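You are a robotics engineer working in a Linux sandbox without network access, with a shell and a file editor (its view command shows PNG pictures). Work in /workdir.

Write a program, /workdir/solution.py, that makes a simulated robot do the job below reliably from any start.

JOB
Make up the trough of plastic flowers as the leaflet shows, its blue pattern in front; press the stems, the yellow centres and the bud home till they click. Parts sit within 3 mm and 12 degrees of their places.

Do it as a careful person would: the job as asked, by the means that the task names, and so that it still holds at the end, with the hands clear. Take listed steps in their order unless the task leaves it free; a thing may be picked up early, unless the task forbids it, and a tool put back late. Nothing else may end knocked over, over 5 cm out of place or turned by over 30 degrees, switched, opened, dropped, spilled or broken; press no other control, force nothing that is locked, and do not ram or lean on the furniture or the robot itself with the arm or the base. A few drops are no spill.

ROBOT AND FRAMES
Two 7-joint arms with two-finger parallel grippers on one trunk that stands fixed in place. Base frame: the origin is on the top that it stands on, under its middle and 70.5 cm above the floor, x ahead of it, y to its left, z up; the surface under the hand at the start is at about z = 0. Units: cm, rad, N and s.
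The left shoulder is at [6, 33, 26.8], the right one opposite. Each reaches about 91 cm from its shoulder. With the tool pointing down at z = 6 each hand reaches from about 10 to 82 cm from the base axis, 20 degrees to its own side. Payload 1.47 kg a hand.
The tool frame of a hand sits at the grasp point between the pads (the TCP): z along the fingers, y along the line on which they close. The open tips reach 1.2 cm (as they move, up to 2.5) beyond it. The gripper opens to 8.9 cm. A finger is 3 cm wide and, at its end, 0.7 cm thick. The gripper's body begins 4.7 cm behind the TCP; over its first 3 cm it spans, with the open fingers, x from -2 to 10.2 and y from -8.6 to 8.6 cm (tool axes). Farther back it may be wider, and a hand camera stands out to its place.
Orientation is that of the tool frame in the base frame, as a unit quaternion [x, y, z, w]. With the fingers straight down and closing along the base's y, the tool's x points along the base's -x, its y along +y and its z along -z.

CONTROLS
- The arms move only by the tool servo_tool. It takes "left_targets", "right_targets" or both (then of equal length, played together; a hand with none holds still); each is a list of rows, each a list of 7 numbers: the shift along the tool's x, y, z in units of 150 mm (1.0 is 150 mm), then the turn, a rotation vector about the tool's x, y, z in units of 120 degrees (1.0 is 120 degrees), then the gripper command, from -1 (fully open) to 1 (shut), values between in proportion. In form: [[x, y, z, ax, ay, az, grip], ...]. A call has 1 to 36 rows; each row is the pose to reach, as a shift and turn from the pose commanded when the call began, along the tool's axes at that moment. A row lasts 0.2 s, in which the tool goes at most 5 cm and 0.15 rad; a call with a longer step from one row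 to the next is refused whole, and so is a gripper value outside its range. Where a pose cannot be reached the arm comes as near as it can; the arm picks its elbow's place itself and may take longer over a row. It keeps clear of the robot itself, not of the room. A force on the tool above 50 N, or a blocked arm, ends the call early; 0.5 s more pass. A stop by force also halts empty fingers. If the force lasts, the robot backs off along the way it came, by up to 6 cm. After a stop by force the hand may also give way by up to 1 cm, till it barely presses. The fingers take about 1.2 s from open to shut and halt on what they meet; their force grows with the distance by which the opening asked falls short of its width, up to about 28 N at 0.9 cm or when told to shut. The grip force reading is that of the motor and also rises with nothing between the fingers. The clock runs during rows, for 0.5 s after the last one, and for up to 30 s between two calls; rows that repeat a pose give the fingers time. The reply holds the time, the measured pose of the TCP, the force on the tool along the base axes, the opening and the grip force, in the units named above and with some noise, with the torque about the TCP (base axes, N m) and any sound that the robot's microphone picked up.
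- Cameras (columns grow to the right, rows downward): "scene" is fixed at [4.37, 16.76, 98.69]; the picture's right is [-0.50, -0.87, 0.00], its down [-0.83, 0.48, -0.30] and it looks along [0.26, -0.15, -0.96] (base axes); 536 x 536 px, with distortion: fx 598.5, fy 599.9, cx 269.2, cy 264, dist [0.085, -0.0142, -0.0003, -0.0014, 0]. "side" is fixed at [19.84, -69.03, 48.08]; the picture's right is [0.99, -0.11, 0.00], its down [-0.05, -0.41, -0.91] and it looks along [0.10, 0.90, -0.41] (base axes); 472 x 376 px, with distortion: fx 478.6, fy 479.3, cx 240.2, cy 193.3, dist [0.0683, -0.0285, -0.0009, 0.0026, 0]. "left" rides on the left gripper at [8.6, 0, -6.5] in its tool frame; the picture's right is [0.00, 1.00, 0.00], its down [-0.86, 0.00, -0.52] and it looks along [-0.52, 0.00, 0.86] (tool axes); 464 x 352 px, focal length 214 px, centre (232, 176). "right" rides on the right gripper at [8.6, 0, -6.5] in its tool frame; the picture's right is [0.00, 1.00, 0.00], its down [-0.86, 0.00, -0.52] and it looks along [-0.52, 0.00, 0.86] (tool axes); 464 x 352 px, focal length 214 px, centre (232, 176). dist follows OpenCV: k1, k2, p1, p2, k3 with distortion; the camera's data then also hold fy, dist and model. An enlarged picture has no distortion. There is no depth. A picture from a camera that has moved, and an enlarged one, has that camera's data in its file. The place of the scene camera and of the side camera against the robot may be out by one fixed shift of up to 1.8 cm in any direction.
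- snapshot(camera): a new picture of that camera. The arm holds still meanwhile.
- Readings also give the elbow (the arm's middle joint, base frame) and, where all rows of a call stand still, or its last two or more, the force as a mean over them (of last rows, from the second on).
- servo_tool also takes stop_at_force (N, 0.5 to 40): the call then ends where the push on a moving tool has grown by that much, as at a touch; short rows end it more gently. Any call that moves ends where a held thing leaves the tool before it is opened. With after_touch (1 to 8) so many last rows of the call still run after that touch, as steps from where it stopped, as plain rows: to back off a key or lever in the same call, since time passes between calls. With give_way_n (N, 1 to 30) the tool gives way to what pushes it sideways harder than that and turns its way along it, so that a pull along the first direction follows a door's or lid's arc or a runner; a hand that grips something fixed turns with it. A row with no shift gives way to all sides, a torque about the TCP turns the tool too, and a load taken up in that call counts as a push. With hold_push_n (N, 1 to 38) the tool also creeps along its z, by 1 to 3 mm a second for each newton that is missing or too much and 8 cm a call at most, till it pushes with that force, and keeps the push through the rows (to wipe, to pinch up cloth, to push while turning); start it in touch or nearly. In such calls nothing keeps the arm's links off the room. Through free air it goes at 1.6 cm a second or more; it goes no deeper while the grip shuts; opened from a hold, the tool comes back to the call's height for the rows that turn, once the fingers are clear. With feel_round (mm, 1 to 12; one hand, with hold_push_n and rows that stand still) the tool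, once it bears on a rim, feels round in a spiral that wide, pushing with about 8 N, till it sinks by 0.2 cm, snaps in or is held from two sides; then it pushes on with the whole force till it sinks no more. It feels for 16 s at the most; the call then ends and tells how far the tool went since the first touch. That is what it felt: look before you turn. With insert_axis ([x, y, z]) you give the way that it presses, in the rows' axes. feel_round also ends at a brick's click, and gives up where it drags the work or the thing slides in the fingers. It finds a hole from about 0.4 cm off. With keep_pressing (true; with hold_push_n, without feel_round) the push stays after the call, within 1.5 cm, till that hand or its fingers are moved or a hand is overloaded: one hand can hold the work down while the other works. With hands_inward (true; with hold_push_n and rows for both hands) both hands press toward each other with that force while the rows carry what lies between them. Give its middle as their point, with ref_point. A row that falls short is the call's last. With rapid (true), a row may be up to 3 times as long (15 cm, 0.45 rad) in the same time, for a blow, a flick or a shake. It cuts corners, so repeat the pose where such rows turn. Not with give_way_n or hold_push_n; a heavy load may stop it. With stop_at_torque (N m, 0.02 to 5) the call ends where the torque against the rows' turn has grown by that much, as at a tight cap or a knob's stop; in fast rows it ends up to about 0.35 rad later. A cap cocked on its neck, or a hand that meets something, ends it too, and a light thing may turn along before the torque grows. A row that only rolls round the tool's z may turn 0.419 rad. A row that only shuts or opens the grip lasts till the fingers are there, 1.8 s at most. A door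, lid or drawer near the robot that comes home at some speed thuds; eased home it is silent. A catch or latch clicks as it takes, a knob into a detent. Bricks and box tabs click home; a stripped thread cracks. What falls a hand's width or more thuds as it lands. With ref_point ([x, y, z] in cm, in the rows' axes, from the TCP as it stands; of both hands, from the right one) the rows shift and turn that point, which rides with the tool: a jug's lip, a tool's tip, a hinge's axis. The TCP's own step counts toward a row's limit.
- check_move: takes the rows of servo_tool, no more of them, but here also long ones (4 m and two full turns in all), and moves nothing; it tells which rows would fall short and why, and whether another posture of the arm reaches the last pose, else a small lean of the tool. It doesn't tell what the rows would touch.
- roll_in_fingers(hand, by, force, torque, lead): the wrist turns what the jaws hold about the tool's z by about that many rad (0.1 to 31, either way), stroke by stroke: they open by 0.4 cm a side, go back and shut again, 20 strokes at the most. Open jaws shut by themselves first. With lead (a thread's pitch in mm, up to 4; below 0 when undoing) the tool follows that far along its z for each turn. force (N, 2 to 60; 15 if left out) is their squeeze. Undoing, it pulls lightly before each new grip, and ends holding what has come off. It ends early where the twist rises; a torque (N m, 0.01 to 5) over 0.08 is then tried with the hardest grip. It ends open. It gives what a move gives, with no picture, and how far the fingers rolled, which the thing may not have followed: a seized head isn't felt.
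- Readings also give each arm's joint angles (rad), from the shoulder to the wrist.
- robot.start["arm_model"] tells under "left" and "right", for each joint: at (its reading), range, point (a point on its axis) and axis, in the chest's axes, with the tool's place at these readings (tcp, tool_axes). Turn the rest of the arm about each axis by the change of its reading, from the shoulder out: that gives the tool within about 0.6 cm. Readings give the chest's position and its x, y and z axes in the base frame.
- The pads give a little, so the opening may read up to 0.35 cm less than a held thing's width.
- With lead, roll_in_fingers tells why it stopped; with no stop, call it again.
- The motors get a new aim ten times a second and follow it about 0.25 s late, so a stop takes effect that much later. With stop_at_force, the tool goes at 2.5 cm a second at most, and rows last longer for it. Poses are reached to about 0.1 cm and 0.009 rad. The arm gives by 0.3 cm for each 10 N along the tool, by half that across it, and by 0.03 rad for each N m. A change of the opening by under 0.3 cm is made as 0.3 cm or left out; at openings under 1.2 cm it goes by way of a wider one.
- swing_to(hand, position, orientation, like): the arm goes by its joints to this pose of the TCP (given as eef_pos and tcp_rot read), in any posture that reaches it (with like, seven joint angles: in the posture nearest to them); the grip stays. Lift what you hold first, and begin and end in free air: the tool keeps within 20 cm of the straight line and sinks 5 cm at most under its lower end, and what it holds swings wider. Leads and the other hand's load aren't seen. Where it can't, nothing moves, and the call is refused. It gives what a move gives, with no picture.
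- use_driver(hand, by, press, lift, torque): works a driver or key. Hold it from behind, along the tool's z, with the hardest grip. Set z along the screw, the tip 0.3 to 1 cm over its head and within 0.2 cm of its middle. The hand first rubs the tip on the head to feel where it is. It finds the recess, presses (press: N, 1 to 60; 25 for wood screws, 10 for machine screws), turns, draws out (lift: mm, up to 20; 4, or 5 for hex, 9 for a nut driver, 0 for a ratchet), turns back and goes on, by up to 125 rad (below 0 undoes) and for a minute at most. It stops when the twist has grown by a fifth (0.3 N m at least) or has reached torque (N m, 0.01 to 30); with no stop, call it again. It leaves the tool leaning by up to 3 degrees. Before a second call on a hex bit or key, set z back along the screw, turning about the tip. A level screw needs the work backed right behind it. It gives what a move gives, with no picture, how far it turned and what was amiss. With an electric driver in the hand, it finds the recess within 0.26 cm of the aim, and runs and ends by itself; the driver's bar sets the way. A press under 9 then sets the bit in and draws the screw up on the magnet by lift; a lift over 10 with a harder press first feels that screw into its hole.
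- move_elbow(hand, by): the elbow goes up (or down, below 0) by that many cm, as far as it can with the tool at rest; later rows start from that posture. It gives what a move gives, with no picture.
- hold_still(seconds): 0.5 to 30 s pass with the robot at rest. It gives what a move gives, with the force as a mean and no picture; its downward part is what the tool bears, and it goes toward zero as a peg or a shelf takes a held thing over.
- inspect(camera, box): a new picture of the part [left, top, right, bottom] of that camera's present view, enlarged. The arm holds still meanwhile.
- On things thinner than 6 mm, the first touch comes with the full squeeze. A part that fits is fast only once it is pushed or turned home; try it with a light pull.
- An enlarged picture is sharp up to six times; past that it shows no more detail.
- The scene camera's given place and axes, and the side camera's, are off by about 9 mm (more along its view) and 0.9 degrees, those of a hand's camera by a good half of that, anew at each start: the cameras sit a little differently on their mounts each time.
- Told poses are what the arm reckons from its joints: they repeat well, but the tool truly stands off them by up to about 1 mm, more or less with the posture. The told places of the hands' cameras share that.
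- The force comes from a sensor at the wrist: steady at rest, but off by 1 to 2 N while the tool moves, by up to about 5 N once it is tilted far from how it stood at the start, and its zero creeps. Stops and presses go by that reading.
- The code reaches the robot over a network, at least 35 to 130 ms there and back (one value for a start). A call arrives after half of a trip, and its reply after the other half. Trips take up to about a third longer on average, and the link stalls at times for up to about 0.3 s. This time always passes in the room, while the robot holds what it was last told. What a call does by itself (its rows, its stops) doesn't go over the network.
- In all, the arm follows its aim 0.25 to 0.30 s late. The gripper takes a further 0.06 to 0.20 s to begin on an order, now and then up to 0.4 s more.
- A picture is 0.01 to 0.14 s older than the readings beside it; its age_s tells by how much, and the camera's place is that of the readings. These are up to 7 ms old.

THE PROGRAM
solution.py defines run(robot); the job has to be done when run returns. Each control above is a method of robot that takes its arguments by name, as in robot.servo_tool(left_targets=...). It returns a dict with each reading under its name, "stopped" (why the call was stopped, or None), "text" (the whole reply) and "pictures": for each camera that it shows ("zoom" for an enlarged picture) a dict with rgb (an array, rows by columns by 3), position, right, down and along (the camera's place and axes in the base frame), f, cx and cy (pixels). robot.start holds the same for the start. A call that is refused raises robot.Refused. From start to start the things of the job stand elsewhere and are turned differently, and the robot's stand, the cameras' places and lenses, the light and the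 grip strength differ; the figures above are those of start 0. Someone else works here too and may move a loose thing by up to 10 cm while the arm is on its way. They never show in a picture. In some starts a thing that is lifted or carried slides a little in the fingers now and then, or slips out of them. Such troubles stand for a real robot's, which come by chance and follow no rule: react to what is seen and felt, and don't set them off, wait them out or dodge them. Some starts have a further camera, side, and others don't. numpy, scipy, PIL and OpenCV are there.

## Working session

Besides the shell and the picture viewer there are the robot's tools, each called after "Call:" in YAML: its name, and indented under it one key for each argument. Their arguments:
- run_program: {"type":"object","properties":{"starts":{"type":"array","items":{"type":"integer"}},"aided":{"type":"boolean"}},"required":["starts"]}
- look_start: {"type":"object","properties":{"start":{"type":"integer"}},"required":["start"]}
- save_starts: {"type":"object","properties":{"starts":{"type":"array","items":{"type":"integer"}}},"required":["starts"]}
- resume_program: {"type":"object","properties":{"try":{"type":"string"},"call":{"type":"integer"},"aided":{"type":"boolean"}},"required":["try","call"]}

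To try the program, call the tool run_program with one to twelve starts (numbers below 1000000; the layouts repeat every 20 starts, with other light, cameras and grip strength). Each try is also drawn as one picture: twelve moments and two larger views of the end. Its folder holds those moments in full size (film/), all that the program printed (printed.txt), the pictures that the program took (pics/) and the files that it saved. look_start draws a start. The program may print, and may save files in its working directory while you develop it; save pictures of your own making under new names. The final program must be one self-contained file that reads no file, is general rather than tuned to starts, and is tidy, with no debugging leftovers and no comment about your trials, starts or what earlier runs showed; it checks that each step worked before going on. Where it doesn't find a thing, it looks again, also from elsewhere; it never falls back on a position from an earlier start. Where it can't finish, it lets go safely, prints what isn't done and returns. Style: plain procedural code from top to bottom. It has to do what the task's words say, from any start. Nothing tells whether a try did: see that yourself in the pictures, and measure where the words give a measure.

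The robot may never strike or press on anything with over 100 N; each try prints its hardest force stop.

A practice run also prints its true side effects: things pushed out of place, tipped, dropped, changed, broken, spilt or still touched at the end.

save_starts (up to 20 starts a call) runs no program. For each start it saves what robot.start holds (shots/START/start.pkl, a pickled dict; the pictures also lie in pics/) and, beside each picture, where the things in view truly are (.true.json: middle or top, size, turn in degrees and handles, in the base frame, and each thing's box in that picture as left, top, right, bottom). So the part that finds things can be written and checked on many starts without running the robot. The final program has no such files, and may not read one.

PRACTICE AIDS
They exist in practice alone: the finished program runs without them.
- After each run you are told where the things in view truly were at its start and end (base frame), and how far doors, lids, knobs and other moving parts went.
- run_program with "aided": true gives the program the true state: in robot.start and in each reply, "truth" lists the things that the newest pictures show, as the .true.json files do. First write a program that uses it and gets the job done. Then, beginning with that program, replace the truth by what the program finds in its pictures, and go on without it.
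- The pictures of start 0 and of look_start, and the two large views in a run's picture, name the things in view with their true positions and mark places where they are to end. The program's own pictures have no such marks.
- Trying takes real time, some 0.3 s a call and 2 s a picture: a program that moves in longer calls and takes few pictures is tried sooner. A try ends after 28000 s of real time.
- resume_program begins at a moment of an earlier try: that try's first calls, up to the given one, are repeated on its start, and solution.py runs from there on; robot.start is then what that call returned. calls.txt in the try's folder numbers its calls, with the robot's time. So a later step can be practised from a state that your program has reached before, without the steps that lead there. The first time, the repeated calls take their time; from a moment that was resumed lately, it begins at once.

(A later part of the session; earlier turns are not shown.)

```bash
cd /workdir; wc -l src/*; cat src/00_head.py src/10_arms.py
```

```text
    93 src/00_head.py
   162 src/10_arms.py
    73 src/20_mesh.py
    56 src/25_shapes.py
   356 src/30_move.py
   268 src/40_see.py
   176 src/50_survey.py
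   176 src/55_find.py
    43 src/58_places.py
   218 src/60_plan.py
   315 src/70_handle.py
   193 src/80_job.py
  2129 total
"""Make up the trough of plastic flowers as the leaflet shows.

Units are cm, N and degrees (joint angles in rad). A pose is a 4 x 4 matrix.
The file runs from the bottom layer up: poses, the arms, the shapes of the
parts, clearance and moves, seeing, handling, and last the job itself.
"""
from collections import Counter
from contextlib import suppress
from functools import cache, lru_cache
from itertools import combinations, product

import cv2
import numpy as np
from scipy import ndimage
from scipy.optimize import least_squares, linear_sum_assignment
from scipy.spatial import cKDTree
from scipy.spatial.distance import cdist
from scipy.spatial.transform import Rotation

HANDS = ('left', 'right')
UP = np.array([0., 0., 1.])
NOW = {}      # the robot, its latest readings and the place of the bench
ARMS = {}     # per hand: joints, camera mount, opening and load
THINGS = []   # what has been found: dicts with kind, colour and pose


class Trouble(Exception):
    """A step did not work out; the caller may try it anew."""


SETBACKS = (Trouble, ValueError, IndexError, cv2.error)   # the last three come of pictures that show too little


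# ---------------------------------------------------------------- poses

def frame(place=(0, 0, 0), axes=np.eye(3)):
    pose = np.eye(4)
    pose[:3, :3], pose[:3, 3] = axes, place
    return pose


def turned(axis, degrees):
    return frame(axes=Rotation.from_euler(axis, degrees, degrees=True).as_matrix())


def shifted(pose, by):
    return frame(pose[:3, 3] + by, pose[:3, :3])


def nudged(pose, change):
    return pose @ frame(change[:3], Rotation.from_rotvec(change[3:]).as_matrix())


def inv(pose):
    return frame(-pose[:3, :3].T @ pose[:3, 3], pose[:3, :3].T)


def carry(pose, points):
    return np.asarray(points, float) @ pose[:3, :3].T + pose[:3, 3]


def unit(vectors):
    return vectors / (np.linalg.norm(vectors, axis=-1, keepdims=True) + 1e-12)


def apart(a, b):
    """Distance and angle between two poses."""
    step = inv(a) @ b
    return np.linalg.norm(step[:3, 3]), np.degrees(Rotation.from_matrix(step[:3, :3]).magnitude())


def straight(a, b, pace):
    """Poses on the straight way from a to b, at most pace cm, or five times as many degrees, apart."""
    turn, count = Rotation.from_matrix((inv(a) @ b)[:3, :3]).as_rotvec(), int(np.dot(apart(a, b), [1, 0.2]) / pace) + 1
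    return [shifted(nudged(a, np.r_[0, 0, 0, turn * share]), (b - a)[:3, 3] * share) for share in np.linspace(0, 1, count + 1)[1:]]


def tilt(pose):
    return np.degrees(np.arccos(np.clip(pose[2, 2], -1, 1)))


def heading(pose):
    return np.degrees(np.arctan2(pose[1, 0] - pose[0, 1], pose[0, 0] + pose[1, 1]))


def wrapped(degrees, period=360.):
    return (degrees + period / 2) % period - period / 2


def downward(yaw, lean=0., roll=0.):
    """Tool pointing down with its camera toward yaw; lean raises the camera."""
    return turned('z', yaw) @ turned('x', 180) @ turned('y', lean) @ turned('x', roll)


# ---------------------------------------------------------------- the arms

UPPER_ARM = np.array([5.25, 0, 29.3])
FOREARM = np.array([-7.75, 0, 34.25])
WRIST = np.array([-7.6, 0, 24.68])
HINGES = (2, 1, 2, 1, 2, 1, 2)
WIDEST = 8.9
# Within these joint angles the elbow is up and the wrist is not flipped.
NATURAL = np.array([[-2.3, 2.3], [-1.5, 1.8], [-1.2, 1.2], [0.5, 3.1], [-1.7, 1.7], [-0.3, 2.9], [-3.0, 3.0]])


def about_z(angle):
    c, s, o = np.cos(angle), np.sin(angle), np.zeros(len(angle))
    return np.stack([c, -s, o, s, c, o, o, o, o + 1], -1).reshape(-1, 3, 3)


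def about_y(angle):
    c, s, o = np.cos(angle), np.sin(angle), np.zeros(len(angle))
    return np.stack([c, o, s, o, o + 1, o, -s, o, c], -1).reshape(-1, 3, 3)


def read_arms(start):
    for hand in HANDS:
        model = start['arm_model'][hand]
        back, signs = np.eye(3), []
        for axis, at, k in zip(model['axis'], model['at'], HINGES):
            signs.append(np.sign((back @ axis)[k]))
            back = back @ Rotation.from_rotvec(-at * unit(np.array(axis))).as_matrix()
        ARMS[hand] = dict(
            signs=np.array(signs), range=np.array(model['range']),
            shoulder=np.array(model['point'][0]) + start['chest position'],
            roll=np.radians(heading(back @ np.array(model['tool_axes']).T)),
            gap=start[hand + '_finger_gap'], load=None, mount=np.eye(4))


def links(hand, joints):
    """Origins and axes of the seven links, for each row of joint angles."""
    arm = ARMS[hand]
    t = np.atleast_2d(joints) * arm['signs']
    axes = [about_z(t[:, 0])]
    for k in range(1, 6):
        axes.append(axes[-1] @ (about_y if k % 2 else about_z)(t[:, k]))
    axes.append(axes[-1] @ about_z(t[:, 6] + arm['roll']))
    shoulder = np.tile(arm['shoulder'], (len(t), 1))
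    elbow = shoulder + axes[2] @ UPPER_ARM
    wrist = elbow + axes[3] @ FOREARM
    origins = [shoulder, shoulder, elbow, elbow, wrist, wrist, wrist + axes[5] @ WRIST]
    return np.stack(origins, 1), np.stack(axes, 1)


def tool_at(hand, joints):
    origins, axes = links(hand, joints)
    return frame(origins[0, 6], axes[0, 6])


def spare(joints, limits):
    """How far each joint is from the nearer of its limits."""
    return np.minimum(joints - limits[:, 0], limits[:, 1] - joints)


def postures(hand, pose, count=240):
    """Joint angles that give this tool pose, sampled along the last joint."""
    arm = ARMS[hand]
    t7 = np.linspace(-3.0, 3.0, count)
    sixth = pose[:3, :3] @ about_z(-t7 - arm['roll'])
    line = pose[:3, 3] - sixth @ WRIST - arm['shoulder']
    span = np.linalg.norm(line, axis=1)
    a, b = np.linalg.norm(UPPER_ARM), np.linalg.norm(FOREARM)
    bend = (span ** 2 - a ** 2 - b ** 2) / (2 * a * b)
    t4 = np.arctan2(*UPPER_ARM[::2]) - np.arctan2(*FOREARM[::2]) + np.arccos(np.clip(bend, -1, 1))
    chord = UPPER_ARM + about_y(t4) @ FOREARM
    slant = np.arctan2(chord[:, 0], chord[:, 2])
    aim = about_z(np.arctan2(line[:, 1], line[:, 0])) @ about_y(np.arccos(line[:, 2] / span))
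    y = np.einsum('nji,nj->ni', aim, sixth[:, :, 1])
    swivel = -np.cos(t4 - slant) * y[:, 2] / (np.sin(t4 - slant) * np.hypot(y[:, 0], y[:, 1]) + 1e-12)
    found = []
    for side in (1, -1):
        psi = np.arctan2(y[:, 1], y[:, 0]) + side * np.arccos(np.clip(swivel, -1, 1))
        third = aim @ about_z(psi) @ about_y(-slant)
        rest = np.swapaxes(third @ about_y(t4), 1, 2) @ sixth
        t5, t6 = np.arctan2(-rest[:, 0, 1], rest[:, 1, 1]), np.arctan2(-rest[:, 2, 0], rest[:, 2, 2])
        for s in (1, -1):
            t1 = np.arctan2(s * third[:, 1, 2], s * third[:, 0, 2])
            t2 = s * np.arccos(np.clip(third[:, 2, 2], -1, 1))
            t3 = np.arctan2(s * third[:, 2, 1], -s * third[:, 2, 0])
            joints = np.stack([t1, t2, t3, t4, t5, t6, t7], 1) * arm['signs']
            found.append(joints[(spare(joints, arm['range']) > 0.12).all(1) & (abs(bend) < 0.985) & (abs(swivel) < 1)])
    return np.concatenate(found)


def leverage(origins, axes):
    """How the tool shifts (in units of 30 cm) and turns as each joint turns."""
    hinges = axes[:, range(7), :, HINGES].transpose(1, 0, 2)
    return np.concatenate([np.cross(hinges, origins[:, 6:] - origins) / 30, hinges], 2).transpose(0, 2, 1)


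def agility(hand, joints):
    """About 0.3 in a handy posture; near 0 where the tool can hardly move in some direction."""
    return np.linalg.svd(leverage(*links(hand, joints)), compute_uv=False)[:, -1]


def led(hand, joints, poses):
    """The postures that the arm takes up, from each of these, as its tool is led through poses close together.

    It turns its joints as little as it can.
    """
    joints, found = np.atleast_2d(joints), []
    for pose in poses:
        for _ in range(2):
            origins, axes = links(hand, joints)
            miss = np.c_[(pose[:3, 3] - origins[:, 6]) / 30, np.cross(axes[:, 6], pose[:3, :3], axisa=1, axisb=0).sum(1) / 2]
            lever = leverage(origins, axes)
            pull = np.linalg.solve(lever @ lever.transpose(0, 2, 1) + 1e-4 * np.eye(6), miss[..., None])
            joints = joints + (lever * pull).sum(1) * ARMS[hand]['signs']
        found.append(joints)
    return np.array(found)


def tip_reach(gap):
    """How far the finger tips stand beyond the tool point at this opening."""
    return np.sqrt(5.5 ** 2 - (gap / 2 - 0.9) ** 2) - 3.0


def chain(points, radius):
    """Balls (x, y, z, r) along a broken line."""
    balls = [[*points[0], radius]]
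        count = int(np.ceil(np.linalg.norm(np.subtract(b, a)) / radius))
        balls += [[*p, radius] for p in np.linspace(a, b, count + 1)[1:]]
    return balls


ARM_HULL = [
    (1, chain([(0, 0, 0), (0, -8, 0), (0, -8, 9), (0, 0, 13), (0, 0, 20)], 5.5)),
    (2, chain([(-5.25, 0, -9), (-3, -5, -4), (0, -6, 0)], 5.5)),
    (3, chain([(0, 6, 0), (-7.75, 3, 3), (-7.75, 0, 16)], 6.0)),
    (4, chain([(0, 0, -18), (0, 8, -9), (0, 8, 0), (0, -2, 0)], 4.8)),
    (5, chain([(0, 0, 0), (-7.6, 0, 0)], 5.3) + chain([(-7.6, 0, 4), (-7.6, 0, 9)], 4.6))]
ARM_LINK = np.array([k for k, balls in ARM_HULL for _ in balls])
ARM_BALLS = np.array([ball for _, balls in ARM_HULL for ball in balls], float)


@lru_cache(maxsize=200)
def hand_balls(gap):
    """The gripper, its fingers and its camera as balls in the tool frame."""
    tip, y = tip_reach(gap), gap / 2
    half = chain([(x, y + 0.35, tip - z) for x, z in ((-1.15, 3.7), (-1.15, 0.36), (1.15, 0.36), (1.15, 3.7))], 0.36)
    half += chain([(0, y + 0.7, tip - 1.3), (0, y + 0.7, tip - 3.7)], 0.7)
    for x in (-0.6, 0.6):
        half += chain([(x, y + 1.3, tip - 4.9), (x, y + 2.8, tip - 6.0), (x / 3, 4.1 + 0.36 * gap, tip - 7.0)], 1.3)
        half += [[x, 1.1, -6.7, 2.2], [x, 3.3, -6.7, 2.2]]
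    half += [[0, 0.7, -9.5, 3.4], [0, 2.2, -9.5, 3.4], [0, 1.5, -13, 4.0]]
    middle = [[-4.2, 0, -9, 2.3], [-4.2, 0, -11.3, 2.3], [8.9, 0, -7.0, 2.3], [6.2, 0, -10.2, 1.4]]
    return np.vstack([half, np.array(half) * [1, -1, 1, 1], middle])


def arm_points(hand, joints):
    origins, axes = links(hand, joints)
    centres = ARM_BALLS[:, :3] * [1, 1 if hand == 'left' else -1, 1]
    return origins[:, ARM_LINK] + np.einsum('nkij,kj->nki', axes[:, ARM_LINK], centres)
```

```bash
cd /workdir; cat src/20_mesh.py src/25_shapes.py
```

```text
# ---------------------------------------------------------------- shapes

def grid_faces(rows, columns, closed):
    index = np.arange(rows * columns).reshape(rows, columns)
    if closed:
        index = np.c_[index, index[:, 0]]
    a, b, c, d = (part.ravel() for part in (index[:-1, :-1], index[:-1, 1:], index[1:, 1:], index[1:, :-1]))
    return np.r_[np.c_[a, b, c], np.c_[a, c, d]]


def lathe(profile, sides=20):
    """A round piece from (radius, height) pairs."""
    angles = np.arange(sides) * 2 * np.pi / sides
    points = [(r * np.cos(a), r * np.sin(a), z) for r, z in profile for a in angles]
    return [(np.array(points), grid_faces(len(profile), sides, True))]


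def slab(profile, corner, pose=np.eye(4)):
    """A box-like piece with cut corners from (half length, half width, height) rings."""
    points = []
    for x, y, z in profile:
        cut = min(corner, x / 2, y / 2)
        half = [(x, y - cut, z), (x - cut, y, z), (cut - x, y, z), (-x, y - cut, z)]
        points += half + [(-u, -v, w) for u, v, w in half]
    return [(carry(pose, points), grid_faces(len(profile), 8, True))]


def brick(x, y, low, high, corner=0.02, pose=np.eye(4)):
    return slab([(0.01, 0.01, low), (x, y, low), (x, y, high), (0.01, 0.01, high)], corner, pose)


def hub(radius, height):
    return lathe([(0.01, 0), (radius, 0), (radius, height), (0.01, height)])


def petals(count, ribs):
    """A ring of petals. A rib is radius, height, half width, and how far its ends lie in and up."""
    points = [(r - inward * a * a, half * a, z + rise * a * a)
              for r, z, half, inward, rise in ribs for a in np.linspace(-1, 1, 5)]
    return [(carry(turned('z', 360 * k / count), points), grid_faces(len(ribs), 5, False)) for k in range(count)]


def thinned(points, step):
    return points[np.unique(np.round(points / step) @ [1e8, 1e4, 1], return_index=True)[1]]


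def surface(pieces, step):
    """Points all over the pieces, about a step apart."""
    cloud = []
    for points, faces in pieces:
        for a, b, c in points[faces]:
            n, m, o = (int(np.linalg.norm(side) / step) + 2 for side in (a - b, b - c, c - a))
            a, b, c = (a, b, c) if n <= min(m, o) else (b, c, a) if m <= o else (c, a, b)
            cloud.append(np.linspace(np.linspace(a, b, min(n, m, o)), c, max(n, m, o)).reshape(-1, 3))
    return thinned(np.vstack(cloud), step)


def shape(pieces, unseen=(), step=0.22, **facts):
    """Join pieces to one mesh. Unseen pieces have another colour: they only take up room."""
    starts = np.cumsum([0] + [len(points) for points, _ in pieces])
    points = np.vstack([points for points, _ in pieces])
    faces = np.vstack([faces + start for (_, faces), start in zip(pieces, starts)])
    sides = {}
    for k, face in enumerate(faces):
        for a, b in zip(face, np.roll(face, 1)):
            sides.setdefault((min(a, b), max(a, b)), []).append(k)
    cloud = surface([*pieces, *unseen], step)
    middle = np.array([0, 0, (cloud[:, 2].min() + cloud[:, 2].max()) / 2])
    return dict(pieces=pieces, points=points, faces=faces, edges=np.array(list(sides)), cloud=cloud, middle=middle,
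                beside=np.array([(pair[0], pair[-1]) for pair in sides.values()]), height=cloud[:, 2].max(),
                radius=np.linalg.norm(cloud - middle, axis=1).max(), **facts)


FOOT = [(0.01, 0), (0.38, 0), (0.49, 0.15), (0.49, 3.7)]
COLLAR = 4.06
PIN = 3.65
SOIL = 6.2
ROUND = 15
RODS = ('short', 'long', 'medium', 'bud')   # in the order of their holes
HOLES = np.array([[-7.5, 0, SOIL], [0, 0, SOIL], [7.5, 0, SOIL], [4.0, 2.4, SOIL]])
BLOOMS = ('red', 'pink', 'orange')
# The lines of the leaflet, in its order: kind, colour and hole.
LEAFLET = ([(RODS[hole], 'green', hole) for hole in (0, 2, 1)]
           + [(kind, 'green', hole) for kind in ('leaf', 'calyx') for hole in (0, 2, 1)]
           + [(kind, BLOOMS[hole], hole) for kind in ('large', 'small') for hole in (0, 2, 1)]
           + [('centre', 'yellow', hole) for hole in (0, 2, 1)] + [('bud', 'green', 3)])
STACK = dict(calyx=0, large=1.16, small=1.76, centre=2.36)   # heights on the pin
FOOT_DEPTH = 2.5


def stem(length):
    shaft = [(0.7, 3.85), (0.7, COLLAR), (0.42, COLLAR), (0.42, length - PIN)]
    pin = [(0.26, length - PIN), (0.26, length - 0.12), (0.19, length), (0.01, length)]
    return shape(lathe(FOOT + shaft + pin, 14), period=ROUND)


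def pads(gap):
    """The ends of the fingers in the tool frame."""
    pieces = []
    for side in (0, 180):
        pose = turned('z', side) @ frame([0.06 * (1 - side / 90), gap / 2, tip_reach(gap) - 2.03]) @ turned('x', -90)
        pieces += brick(1.5, 1.95, 0, 0.2, 0.28, pose) + brick(1.5, 2.06, 0.2, 0.7, 0.18, pose) + brick(0.72, 1.3, 0.7, 1.39, 0.35, pose)
    return shape(pieces)


SHAPES = dict(
    board=shape(brick(14.5, 27, 0, 0.8, pose=frame([3, 0, 0])), step=2),
    rack=shape(brick(2, 9.5, 0, 3)),
    trough=shape(slab([(10.4, 3.75, 0), (10.75, 4.1, 6.8), (10.4, 3.75, 6.8), (10.4, 3.75, SOIL), (0.01, 0.01, SOIL)], 0.6), period=360),
    short=stem(11.8), medium=stem(14.8), long=stem(17.8),
    bud=shape(lathe(FOOT + [(0.36, 3.7), (0.36, 14.8), (0.75, 15.33), (0.8, 15.93), (0.01, 15.93)], 14),
              lathe([(0.8, 15.93), (0.98, 16.64), (0.81, 17.62), (0.19, 18.54), (0.01, 18.54)]), period=ROUND),
    leaf=shape(hub(0.79, 1.37) + petals(2, [
        [0.66, 0.52, 0.21, 0.02, -0.11], [1.21, 0.92, 0.94, -0.11, 0.12], [1.73, 1.18, 1.15, -0.03, 0.18],
        [2.35, 1.45, 1.09, 0.05, 0.2], [3.01, 1.62, 0.72, 0.09, 0.12], [3.61, 1.53, 0.12, 0.02, 0.03]]), period=180),
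    calyx=shape(hub(0.8, 1.16) + petals(5, [
        [0.56, 0.66, 0.11, 0.04, 0.05], [0.92, 0.78, 0.41, -0.07, 0.09], [1.19, 0.88, 0.47, -0.04, 0.05],
        [1.5, 0.99, 0.42, -0.05, 0], [1.79, 1.02, 0.3, 0.08, 0.01]]), period=72),
    large=shape(hub(0.61, 0.6) + petals(6, [
        [0.55, 0.22, 0.3, 0.08, 0], [1.61, 0.48, 0.84, 0.15, -0.04], [2.49, 0.73, 1.22, 0.39, -0.11],
        [2.67, 1.01, 1.39, 0.38, -0.06], [2.82, 1.63, 1.18, 0.2, -0.09], [2.94, 2.06, 0.84, 0.12, 0.03],
        [3.0, 2.27, 0.43, 0.06, 0.01]]), period=60),
    small=shape(hub(0.61, 0.6) + petals(5, [
        [0.55, 0.2, 0.33, 0.11, 0], [1.29, 0.35, 0.78, 0.24, -0.03], [1.72, 0.45, 1.05, 0.35, -0.04],
        [1.85, 0.83, 1.14, 0.35, -0.09], [1.98, 1.43, 0.92, 0.26, 0.1], [2.04, 1.78, 0.65, 0.11, -0.07],
        [2.06, 1.86, 0.28, 0.05, 0.01]]), period=72),
    centre=shape(lathe([(0.01, 0), (0.805, 0), (0.805, 1.57), (0.4, 1.99), (0.01, 1.99)]), period=ROUND))
```

```bash
cd /workdir; cat src/30_move.py
```

```text
# ---------------------------------------------------------------- clearance

BOARD_TOP = 0.8
# A zone is the pose of its middle and its half sizes. Those of the furniture are given from
# the bench frame, which lies on the table under the trough's place on the board.
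FURNITURE = [
    (frame([2.45, 46.75, 0]) @ turned('z', -9.4), (11, 16.8, 41.5)),   # trolley
    (frame([2.45, 46.75, 41]) @ turned('z', -9.4), (12.5, 18.8, 3.5)), # room over its top, which the forearm passes
    (frame([26.75, 52.5, 0]) @ turned('z', 4), (8.8, 20.3, 110)),      # shelves
    (frame([6, -45, 0]), (17, 15.5, 7.5)),                             # mallet and box
    (frame([38.5, -53.5, 0]), (21.5, 16.5, 30)),                       # cans and bottle
    (frame([30.1, 2, 11.1]) @ turned('y', 27), (5, 21.2, 15.5))]       # leaflet
BOARD = (frame([3, 0, 0]), (14.5, 27, BOARD_TOP))
TABLE = (frame([45, 15, -5]), (55, 105, 5))
POST = (frame([0.25, 0, 0]), (8.25, 6, 110))
FREE_AIR = 1.2
STIFF = 0.1


def on_bench(zones):
    return [(NOW['bench'] @ pose, half) for pose, half in zones]


def points_of(things):
    return np.vstack([carry(thing['pose'], SHAPES[thing['kind']]['cloud']) for thing in things] + [[0, 0, -99]])


def all_but(*things):
    """The things that stand about, less these and less what a hand holds."""
    left_out = [*things, *(ARMS[hand]['load'] for hand in HANDS)]
    return [thing for thing in THINGS if not any(thing is other for other in left_out)]


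def forget(thing):
    THINGS[:] = [other for other in THINGS if other is not thing]


def surroundings(hand, things, parked=False):
    """All that this hand's arm has to keep off: zones, points of things, the robot."""
    other = HANDS[hand == 'left']
    joints = ARMS[other]['park'] if parked else joints_now(other)
    balls = hand_balls(WIDEST)[::4]
    robot = [np.c_[arm_points(other, joints)[0], ARM_BALLS[:, 3] + 1.4],
             np.c_[carry(tool_at(other, joints), balls[:, :3]), balls[:, 3] + 2.8]]
    for x, y, z in (ARMS[h]['shoulder'] for h in HANDS):
        robot.append(chain([(x, y, 0), (x, y, 4), (x, y, 8)], 7.2) + chain([(x, y, 13), (x, y, z - 6)], 6.0))
    # The fingers are to stay out of the small cups, whose petals would catch on them.
    lid = np.vstack([lathe([(radius, 1.8)])[0][0] for radius in (0.9, 1.3, 1.7)])
    points = np.vstack([points_of(things), *(carry(thing['pose'], lid) for thing in things if thing['kind'] == 'small' and 'hole' in thing)])
    return dict(zones=[(inv(pose), half) for pose, half in on_bench(FURNITURE + [BOARD] + NOW['unknown']) + [TABLE, POST]],
                things=cKDTree(points), sketch=cKDTree(thinned(points, 0.8)), robot=np.vstack(robot), others=len(robot[0]) + len(robot[1]))


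def room_at(points, radii, around, robot, enough=4.0):
    """Least gap between each set of balls and the surroundings, as far as it matters."""
    flat = points.reshape(-1, 3)
    reach = enough + radii.max()
    gap = around['sketch' if radii.min() > 4 else 'things'].query(flat, distance_upper_bound=reach)[0]
    robot = robot[np.linalg.norm(robot[:, :3] - np.clip(robot[:, :3], flat.min(0), flat.max(0)), axis=1) < reach + robot[:, 3]]
    gap = np.minimum(gap, (cdist(flat, robot[:, :3]) - robot[:, 3]).min(1, initial=99))
    for inward, half in around['zones']:
        beyond = np.maximum(abs(carry(inward, flat)) - half, 0)
        gap = np.minimum(gap, np.sqrt(np.einsum('ij,ij->i', beyond, beyond)))
    return np.minimum((gap.reshape(points.shape[:2]) - radii).min(1), enough)


def hand_room(poses, balls, around, enough=4.0):
    poses = np.asarray(poses)
    points = np.einsum('nij,kj->nki', poses[:, :3, :3], balls[:, :3]) + poses[:, None, :3, 3]
    return room_at(points, balls[:, 3], around, around['robot'], enough)


def arm_room(hand, joints, around):
    """Least gap of the arm to its surroundings and to itself, for each row of joint angles."""
    points, far = arm_points(hand, joints), ARM_LINK >= 4
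    robot = around['robot'] - np.outer(np.arange(len(around['robot'])) < around['others'], [0, 0, 0, 1.3])
    room = np.minimum(room_at(points[:, far], ARM_BALLS[far, 3], around, robot),
                      room_at(points[:, ~far], ARM_BALLS[~far, 3], around, robot[:around['others']]))
    origins, axes = links(hand, joints)
    ends = origins[:, 6, None] + np.einsum('nij,kj->nki', axes[:, 6], [[0, 0, -2], [0, 0, -9], [8.9, 0, -7], [-4.2, 0, -9]])
    ends, radii = np.concatenate([ends, points[:, far]], 1), np.r_[3, 4.5, 2.3, 2.6, ARM_BALLS[far, 3]]
    own = np.linalg.norm(ends[:, :, None] - points[:, None, ARM_LINK == 1], axis=3) - radii[:, None] - 7.0
    load = ARMS[hand]['load']
    if load is not None and load['kind'] in RODS:
        rod = carry(load['grasp'], np.linspace(-3, SHAPES[load['kind']]['height'], 6)[:, None] * UP)
        rod = origins[:, 6, None] + np.einsum('nij,kj->nki', axes[:, 6], rod)
        room = np.minimum(room, (np.linalg.norm(rod[:, :, None] - points[:, None], axis=3) - ARM_BALLS[:, 3] - 2).min((1, 2)))
    return np.minimum(room, own.min((1, 2)))


def load_balls(thing, grasp):
    """Balls round a thing that is held; grasp is its pose in the tool frame."""
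    cloud = thinned(SHAPES[thing['kind']]['cloud'], 0.7 + 0.8 * (thing['kind'] == 'trough'))
    return np.c_[carry(grasp, cloud), np.full(len(cloud), 0.1)]


def carried_balls(hand):
    """The hand with what it holds; a hanging stem gets room to slide down."""
    arm = ARMS[hand]
    balls = hand_balls(NOW['read'][hand + '_finger_gap'])
    if arm['load'] is None:
        return balls
    grasp = arm['load']['grasp']
    slid = [[*carry(grasp, -depth * UP), 0.5] for depth in range(1, 4 if arm['load']['kind'] in RODS and tilt(tool(hand) @ grasp) < 30 else 0)]
    return np.vstack([balls, load_balls(arm['load'], grasp), *slid])


def best_postures(hand, poses, around, first=None):
    """Postures for the first pose, best first, from which the arm can glide through all the poses; and their costs."""
    first = joints = postures(hand, poses[0], 120) if first is None else first
    usual = abs(first[:, 2]) + 0.6 * abs(first[:, 4]) + 0.15 * abs(first - joints_now(hand)).sum(1)
    cost = usual
    for k, pose in enumerate(poses):
        if not len(first):
            break
        if k:
            joints = led(hand, joints, straight(poses[k - 1], pose, 6))[-1]
        nimble, room, slack = agility(hand, joints), arm_room(hand, joints, around), spare(joints, ARMS[hand]['range'])
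        awkward = 6 * np.maximum(0.45 - slack, 0) + 6 * np.clip(-spare(joints, NATURAL), 0, 1)
        cost = np.maximum(cost, usual + awkward.sum(1) + 30 * np.maximum(0.22 - nimble, 0) + 1.5 * (4 - room))
        good = (nimble > STIFF) & (room > 0.5) & (slack.min(1) > 0.05)
        good &= np.linalg.norm(links(hand, joints)[0][:, 6] - pose[:3, 3], axis=1) < 0.6
        ranks = [n for n in np.argsort(cost) if good[n]][:80]
        first, joints, usual, cost = first[ranks], joints[ranks], usual[ranks], cost[ranks]
    return first, cost


def between(a, b):
    """Postures on the straight line from a to b, a small move of the tool apart."""
    return np.linspace(a, b, int(abs(b - a) @ [8, 8, 6, 6, 4, 4, 4] * 2.5) + 2)


def find_way(hand, goal, around, patience):
    """Postures that lead to the goal along straight, clear lines of the joints; two trees grow till they meet."""
    start, balls, chance = joints_now(hand), carried_balls(hand), NOW['chance']

    def room(joints):
        origins, axes = links(hand, joints)
        poses = np.concatenate([axes[:, 6], origins[:, 6, :, None]], 2)
        return np.min([arm_room(hand, joints, around), hand_room(poses, balls, around), 14 * agility(hand, joints)], axis=0)

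    ends = np.minimum(room(np.array([start, goal])) - 0.25, FREE_AIR)

    def clear(a, b, margin):
        for joints in (np.linspace(a, b, 7), between(a, b)):
            need = np.minimum(*(end + margin ** 2 * abs(joints - near).max(1) for end, near in zip(ends, (start, goal))))
            if (room(joints) < np.minimum(need, margin)).any():
                return False
        return True

    if clear(start, goal, 2.0):
        return [start, goal]
    trees = [[[start]], [[goal]]]
    for turn in range(patience):
        margin, side = 2.0 if turn < 250 else 1.1, turn % 2
        root = trees[side][0][0]
        if turn < 8:
            lifted = np.vstack([postures(hand, shifted(tool_at(hand, root), (5 + 3 * turn) * UP)), root])[:-1]
            aim = lifted[np.linalg.norm(lifted - root, axis=1).argmin()] if len(lifted) else root
        else:
            aim = root + (trees[1 - side][0][0] - root) * chance.uniform(0, 1, 7) ** 2 + chance.normal(0, chance.uniform(0.1, 0.7), 7)
            aim = np.clip(aim, *(ARMS[hand]['range'] + [0.15, -0.15]).T)
        branch = min(trees[side], key=lambda way: np.linalg.norm(way[-1] - aim))
        stop = branch[-1] + (aim - branch[-1]) / max(1, np.linalg.norm(aim - branch[-1]) / chance.uniform(0.3, 1.5 + 2 * (turn < 8)))
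        if not clear(branch[-1], stop, margin):
            continue
        trees[side].append([*branch, stop])
        for other in sorted(trees[1 - side], key=lambda way: np.linalg.norm(way[-1] - stop))[:3]:
            if clear(stop, other[-1], margin):
                way = [*branch, stop, *other[::-1]][::1 - 2 * side]
                short = [0]
                while short[-1] < len(way) - 1:
                    short.append(next(k for k in range(len(way) - 1, short[-1], -1) if k == short[-1] + 1 or clear(way[short[-1]], way[k], margin)))
                return [way[k] for k in short]
    return []


# ---------------------------------------------------------------- moves

def order(control, **arguments):
    """Call one of the robot's controls and keep its readings."""
    try:
        reply = getattr(NOW['robot'], control)(**arguments)
    except NOW['robot'].Refused as refusal:
        raise Trouble(f'{control} was refused: {refusal}') from None
    if 'left_eef_pos' in reply:
        NOW['read'] = reply
    NOW['clicks'] += any(line.startswith('heard') and ('snap' in line or 'click' in line) for line in reply.get('text', '').splitlines())
    NOW['settled'] = control in ('hold_still', 'snapshot', 'inspect')
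    return reply


def tool(hand):
    read = NOW['read']
    return frame(read[hand + '_eef_pos'], Rotation.from_quat(read[hand + '_tcp_rot']).as_matrix())


def joints_now(hand):
    return np.array(NOW['read'][hand + '_joint angles'], float)


def force(hand):
    return np.array(NOW['read'][hand + '_contact_force'], float)


def opening(hand):
    return NOW['read'][hand + '_finger_gap']


def gripping(hand):
    return opening(hand) > 0.35 and NOW['read'][hand + '_grasp_force'] > 2


def check_grip(hand):
    load = ARMS[hand]['load']
    if load is not None and not gripping(hand):
        ARMS[hand]['load'] = None
        forget(load)
        raise Trouble(f"the {load['colour']} {load['kind']} is not in the fingers")


def rows_for(hand, steps):
    """The arguments that take the tool through these steps from its present pose."""
    grip = np.clip(1 - 2 * ARMS[hand]['gap'] / WIDEST, -1, 1)
    steps = np.array(steps)
    turns = Rotation.from_matrix(steps[:, :3, :3]).as_rotvec(degrees=True)
    return {hand + '_targets': np.c_[steps[:, :3, 3] / 15, turns / 120, [grip] * len(steps)].tolist()}


def servo(hand, step, pace=3.0, rest=0, **options):
    """Move by a step given in the tool frame, at most pace cm a row, then rest some rows."""
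    shift, turn = step[:3, 3], Rotation.from_matrix(step[:3, :3]).as_rotvec()
    count = int(np.clip(np.ceil(max(np.linalg.norm(shift) / pace, np.linalg.norm(turn) / 0.1)), 1, 36 - rest))
    steps = [nudged(np.eye(4), np.r_[shift, turn] * k / count) for k in [*range(1, count + 1), *[count] * rest]]
    return order('servo_tool', **rows_for(hand, steps), **options)


def slide(hand, by, **options):
    """Shift the tool by a vector given in the base frame."""
    return servo(hand, frame(tool(hand)[:3, :3].T @ by), **options)


def glide(hand, pose, **options):
    """Go straight to a pose nearby."""
    return servo(hand, inv(tool(hand)) @ pose, **options)


def set_gap(hand, gap):
    ARMS[hand]['gap'] = float(np.clip(gap, 0, WIDEST))
    return servo(hand, np.eye(4))


def lead_through(hand, poses):
    """Lead the tool through poses that lie close together, in as few rows as its speed allows; returns whether it got there."""
    rows = []
    for pose, following in zip(poses, [*poses[1:], None]):
        if following is None or np.max(np.divide(apart(rows[-1] if rows else tool(hand), following), [3.5, 5.7])) > 1:
            rows.append(pose)
    for k in range(0, len(rows), 28):
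        stopped = order('servo_tool', **rows_for(hand, inv(tool(hand)) @ rows[k:k + 28]))['stopped']
        check_grip(hand)
        if stopped:
            raise Trouble(f'the {hand} arm was stopped on its way')
        if np.dot(apart(tool(hand), rows[k:k + 28][-1]), [1, 0.2]) > 1:
            return False
    return True


def take_posture(hand, joints):
    """Swing the elbow round to a posture nearby; returns whether the arm stands so now."""
    pose = tool_at(hand, joints)
    order('swing_to', hand=hand, position=pose[:3, 3].tolist(), like=joints.tolist(),
          orientation=Rotation.from_matrix(pose[:3, :3]).as_quat().tolist())
    check_grip(hand)
    return np.linalg.norm(np.ptp(links(hand, [joints, joints_now(hand)])[0], axis=0), axis=1).max() < 4


def travel(hand, way, around, will_do):
    """Lead the tool along a way; returns whether it got to the end.

    The arm picks its own postures. If they will not do, it is brought back to those of the way
    now and then; that cannot be done while its upper arm stands straight up.
    """
    legs = [between(a, b)[1:] for a, b in zip(way, way[1:])]
    while legs:
        planned = np.vstack(legs)
        poses = [tool_at(hand, joints) for joints in planned]
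        own = led(hand, joints_now(hand), poses)[:, 0]
        astray = (spare(own, ARMS[hand]['range']).min(1) < 0.06) | (agility(hand, own) < np.minimum(0.7 * agility(hand, planned), 2 * STIFF))
        astray |= arm_room(hand, own, around) < np.minimum(arm_room(hand, planned, around) - 0.5, 1.5)
        if astray.any() or not will_do(own[-1]):
            astray |= (abs(own - planned).max(1) > 0.3) & (abs(planned[:, 1]) > 0.1)
        count = np.append(astray[:len(legs[0])], True).argmax()
        if not lead_through(hand, poses[:count]) or count < len(legs[0]) and not take_posture(hand, planned[count]):
            return False
        legs = [leg for leg in (legs[0][count + 1:], *legs[1:]) if len(leg)]
    return will_do(joints_now(hand)) or take_posture(hand, way[-1])


def swing(hand, goals, will_do):
    """Go through free air to the first of these postures that there is a way to, or to another that will do as well."""
    around = surroundings(hand, all_but())
    for patience, goal in product((250, 600, 2000), goals[:32:8]):
        way = find_way(hand, goal, around, patience)
        if way and travel(hand, way, around, will_do):
            return
    raise Trouble(f'there is no free way for the {hand} arm')


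def choose_parking():
    """Each arm waits to its own side; the left one turns as far from the bench as its shoulder has room for."""
    ARMS['right']['park'] = np.array([-0.4, -0.6, 0, 2.0, 0, 1.7, 0]) * ARMS['right']['signs']
    sweep = np.array([[turn, -0.2, 0, 1.3, 0, 2.0, 0] for turn in np.arange(2.85, 0.9, -0.2)]) * ARMS['left']['signs']
    ARMS['left']['park'] = sweep[np.minimum(arm_room('left', sweep, surroundings('left', [], parked=True)), 2).argmax()]


def is_parked(hand):
    return apart(tool(hand), tool_at(hand, ARMS[hand]['park']))[0] < 3


def park(hand):
    if not is_parked(hand):
        swing(hand, [ARMS[hand]['park']], lambda joints: abs(joints - ARMS[hand]['park']).max() < (0.15 if hand == 'left' else 0.6))


def in_reach(hand, poses):
    """Whether the robot says that it can glide through these poses."""
    return 'fall short' not in order('check_move', **rows_for(hand, inv(tool(hand)) @ poses))['text']


def go_to(hand, poses, gap=None):
    """Go to the first pose, in a posture from which the arm can glide through the others; returns whether the robot agrees."""
    park(HANDS[hand == 'left'])
    around = surroundings(hand, all_but())
    if gap is not None:
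        if hand_room([tool(hand)], hand_balls(gap), around)[0] < 1:
            slide(hand, 4 * UP, stop_at_force=8)
        set_gap(hand, gap)
    goals, costs = best_postures(hand, poses, around)
    if not len(goals):
        return False

    def cost(joints):
        return min([np.inf, *best_postures(hand, poses, around, joints[None])[1]])

    swing(hand, goals, lambda joints: cost(joints) < costs[0] + 1.5)
    return cost(joints_now(hand)) < np.inf and in_reach(hand, poses)


def can_glide(hand, poses, around, room=0.8):
    """Whether the hand, with what it holds, can go straight through these poses from where it is."""
    poses = [tool(hand), *poses]
    path = [pose for a, b in zip(poses, poses[1:]) for pose in straight(a, b, 1)]
    return (hand_room(path, carried_balls(hand), around, 1.5).min() >= room
            and len(best_postures(hand, poses, around, joints_now(hand)[None])[0]) > 0)
```

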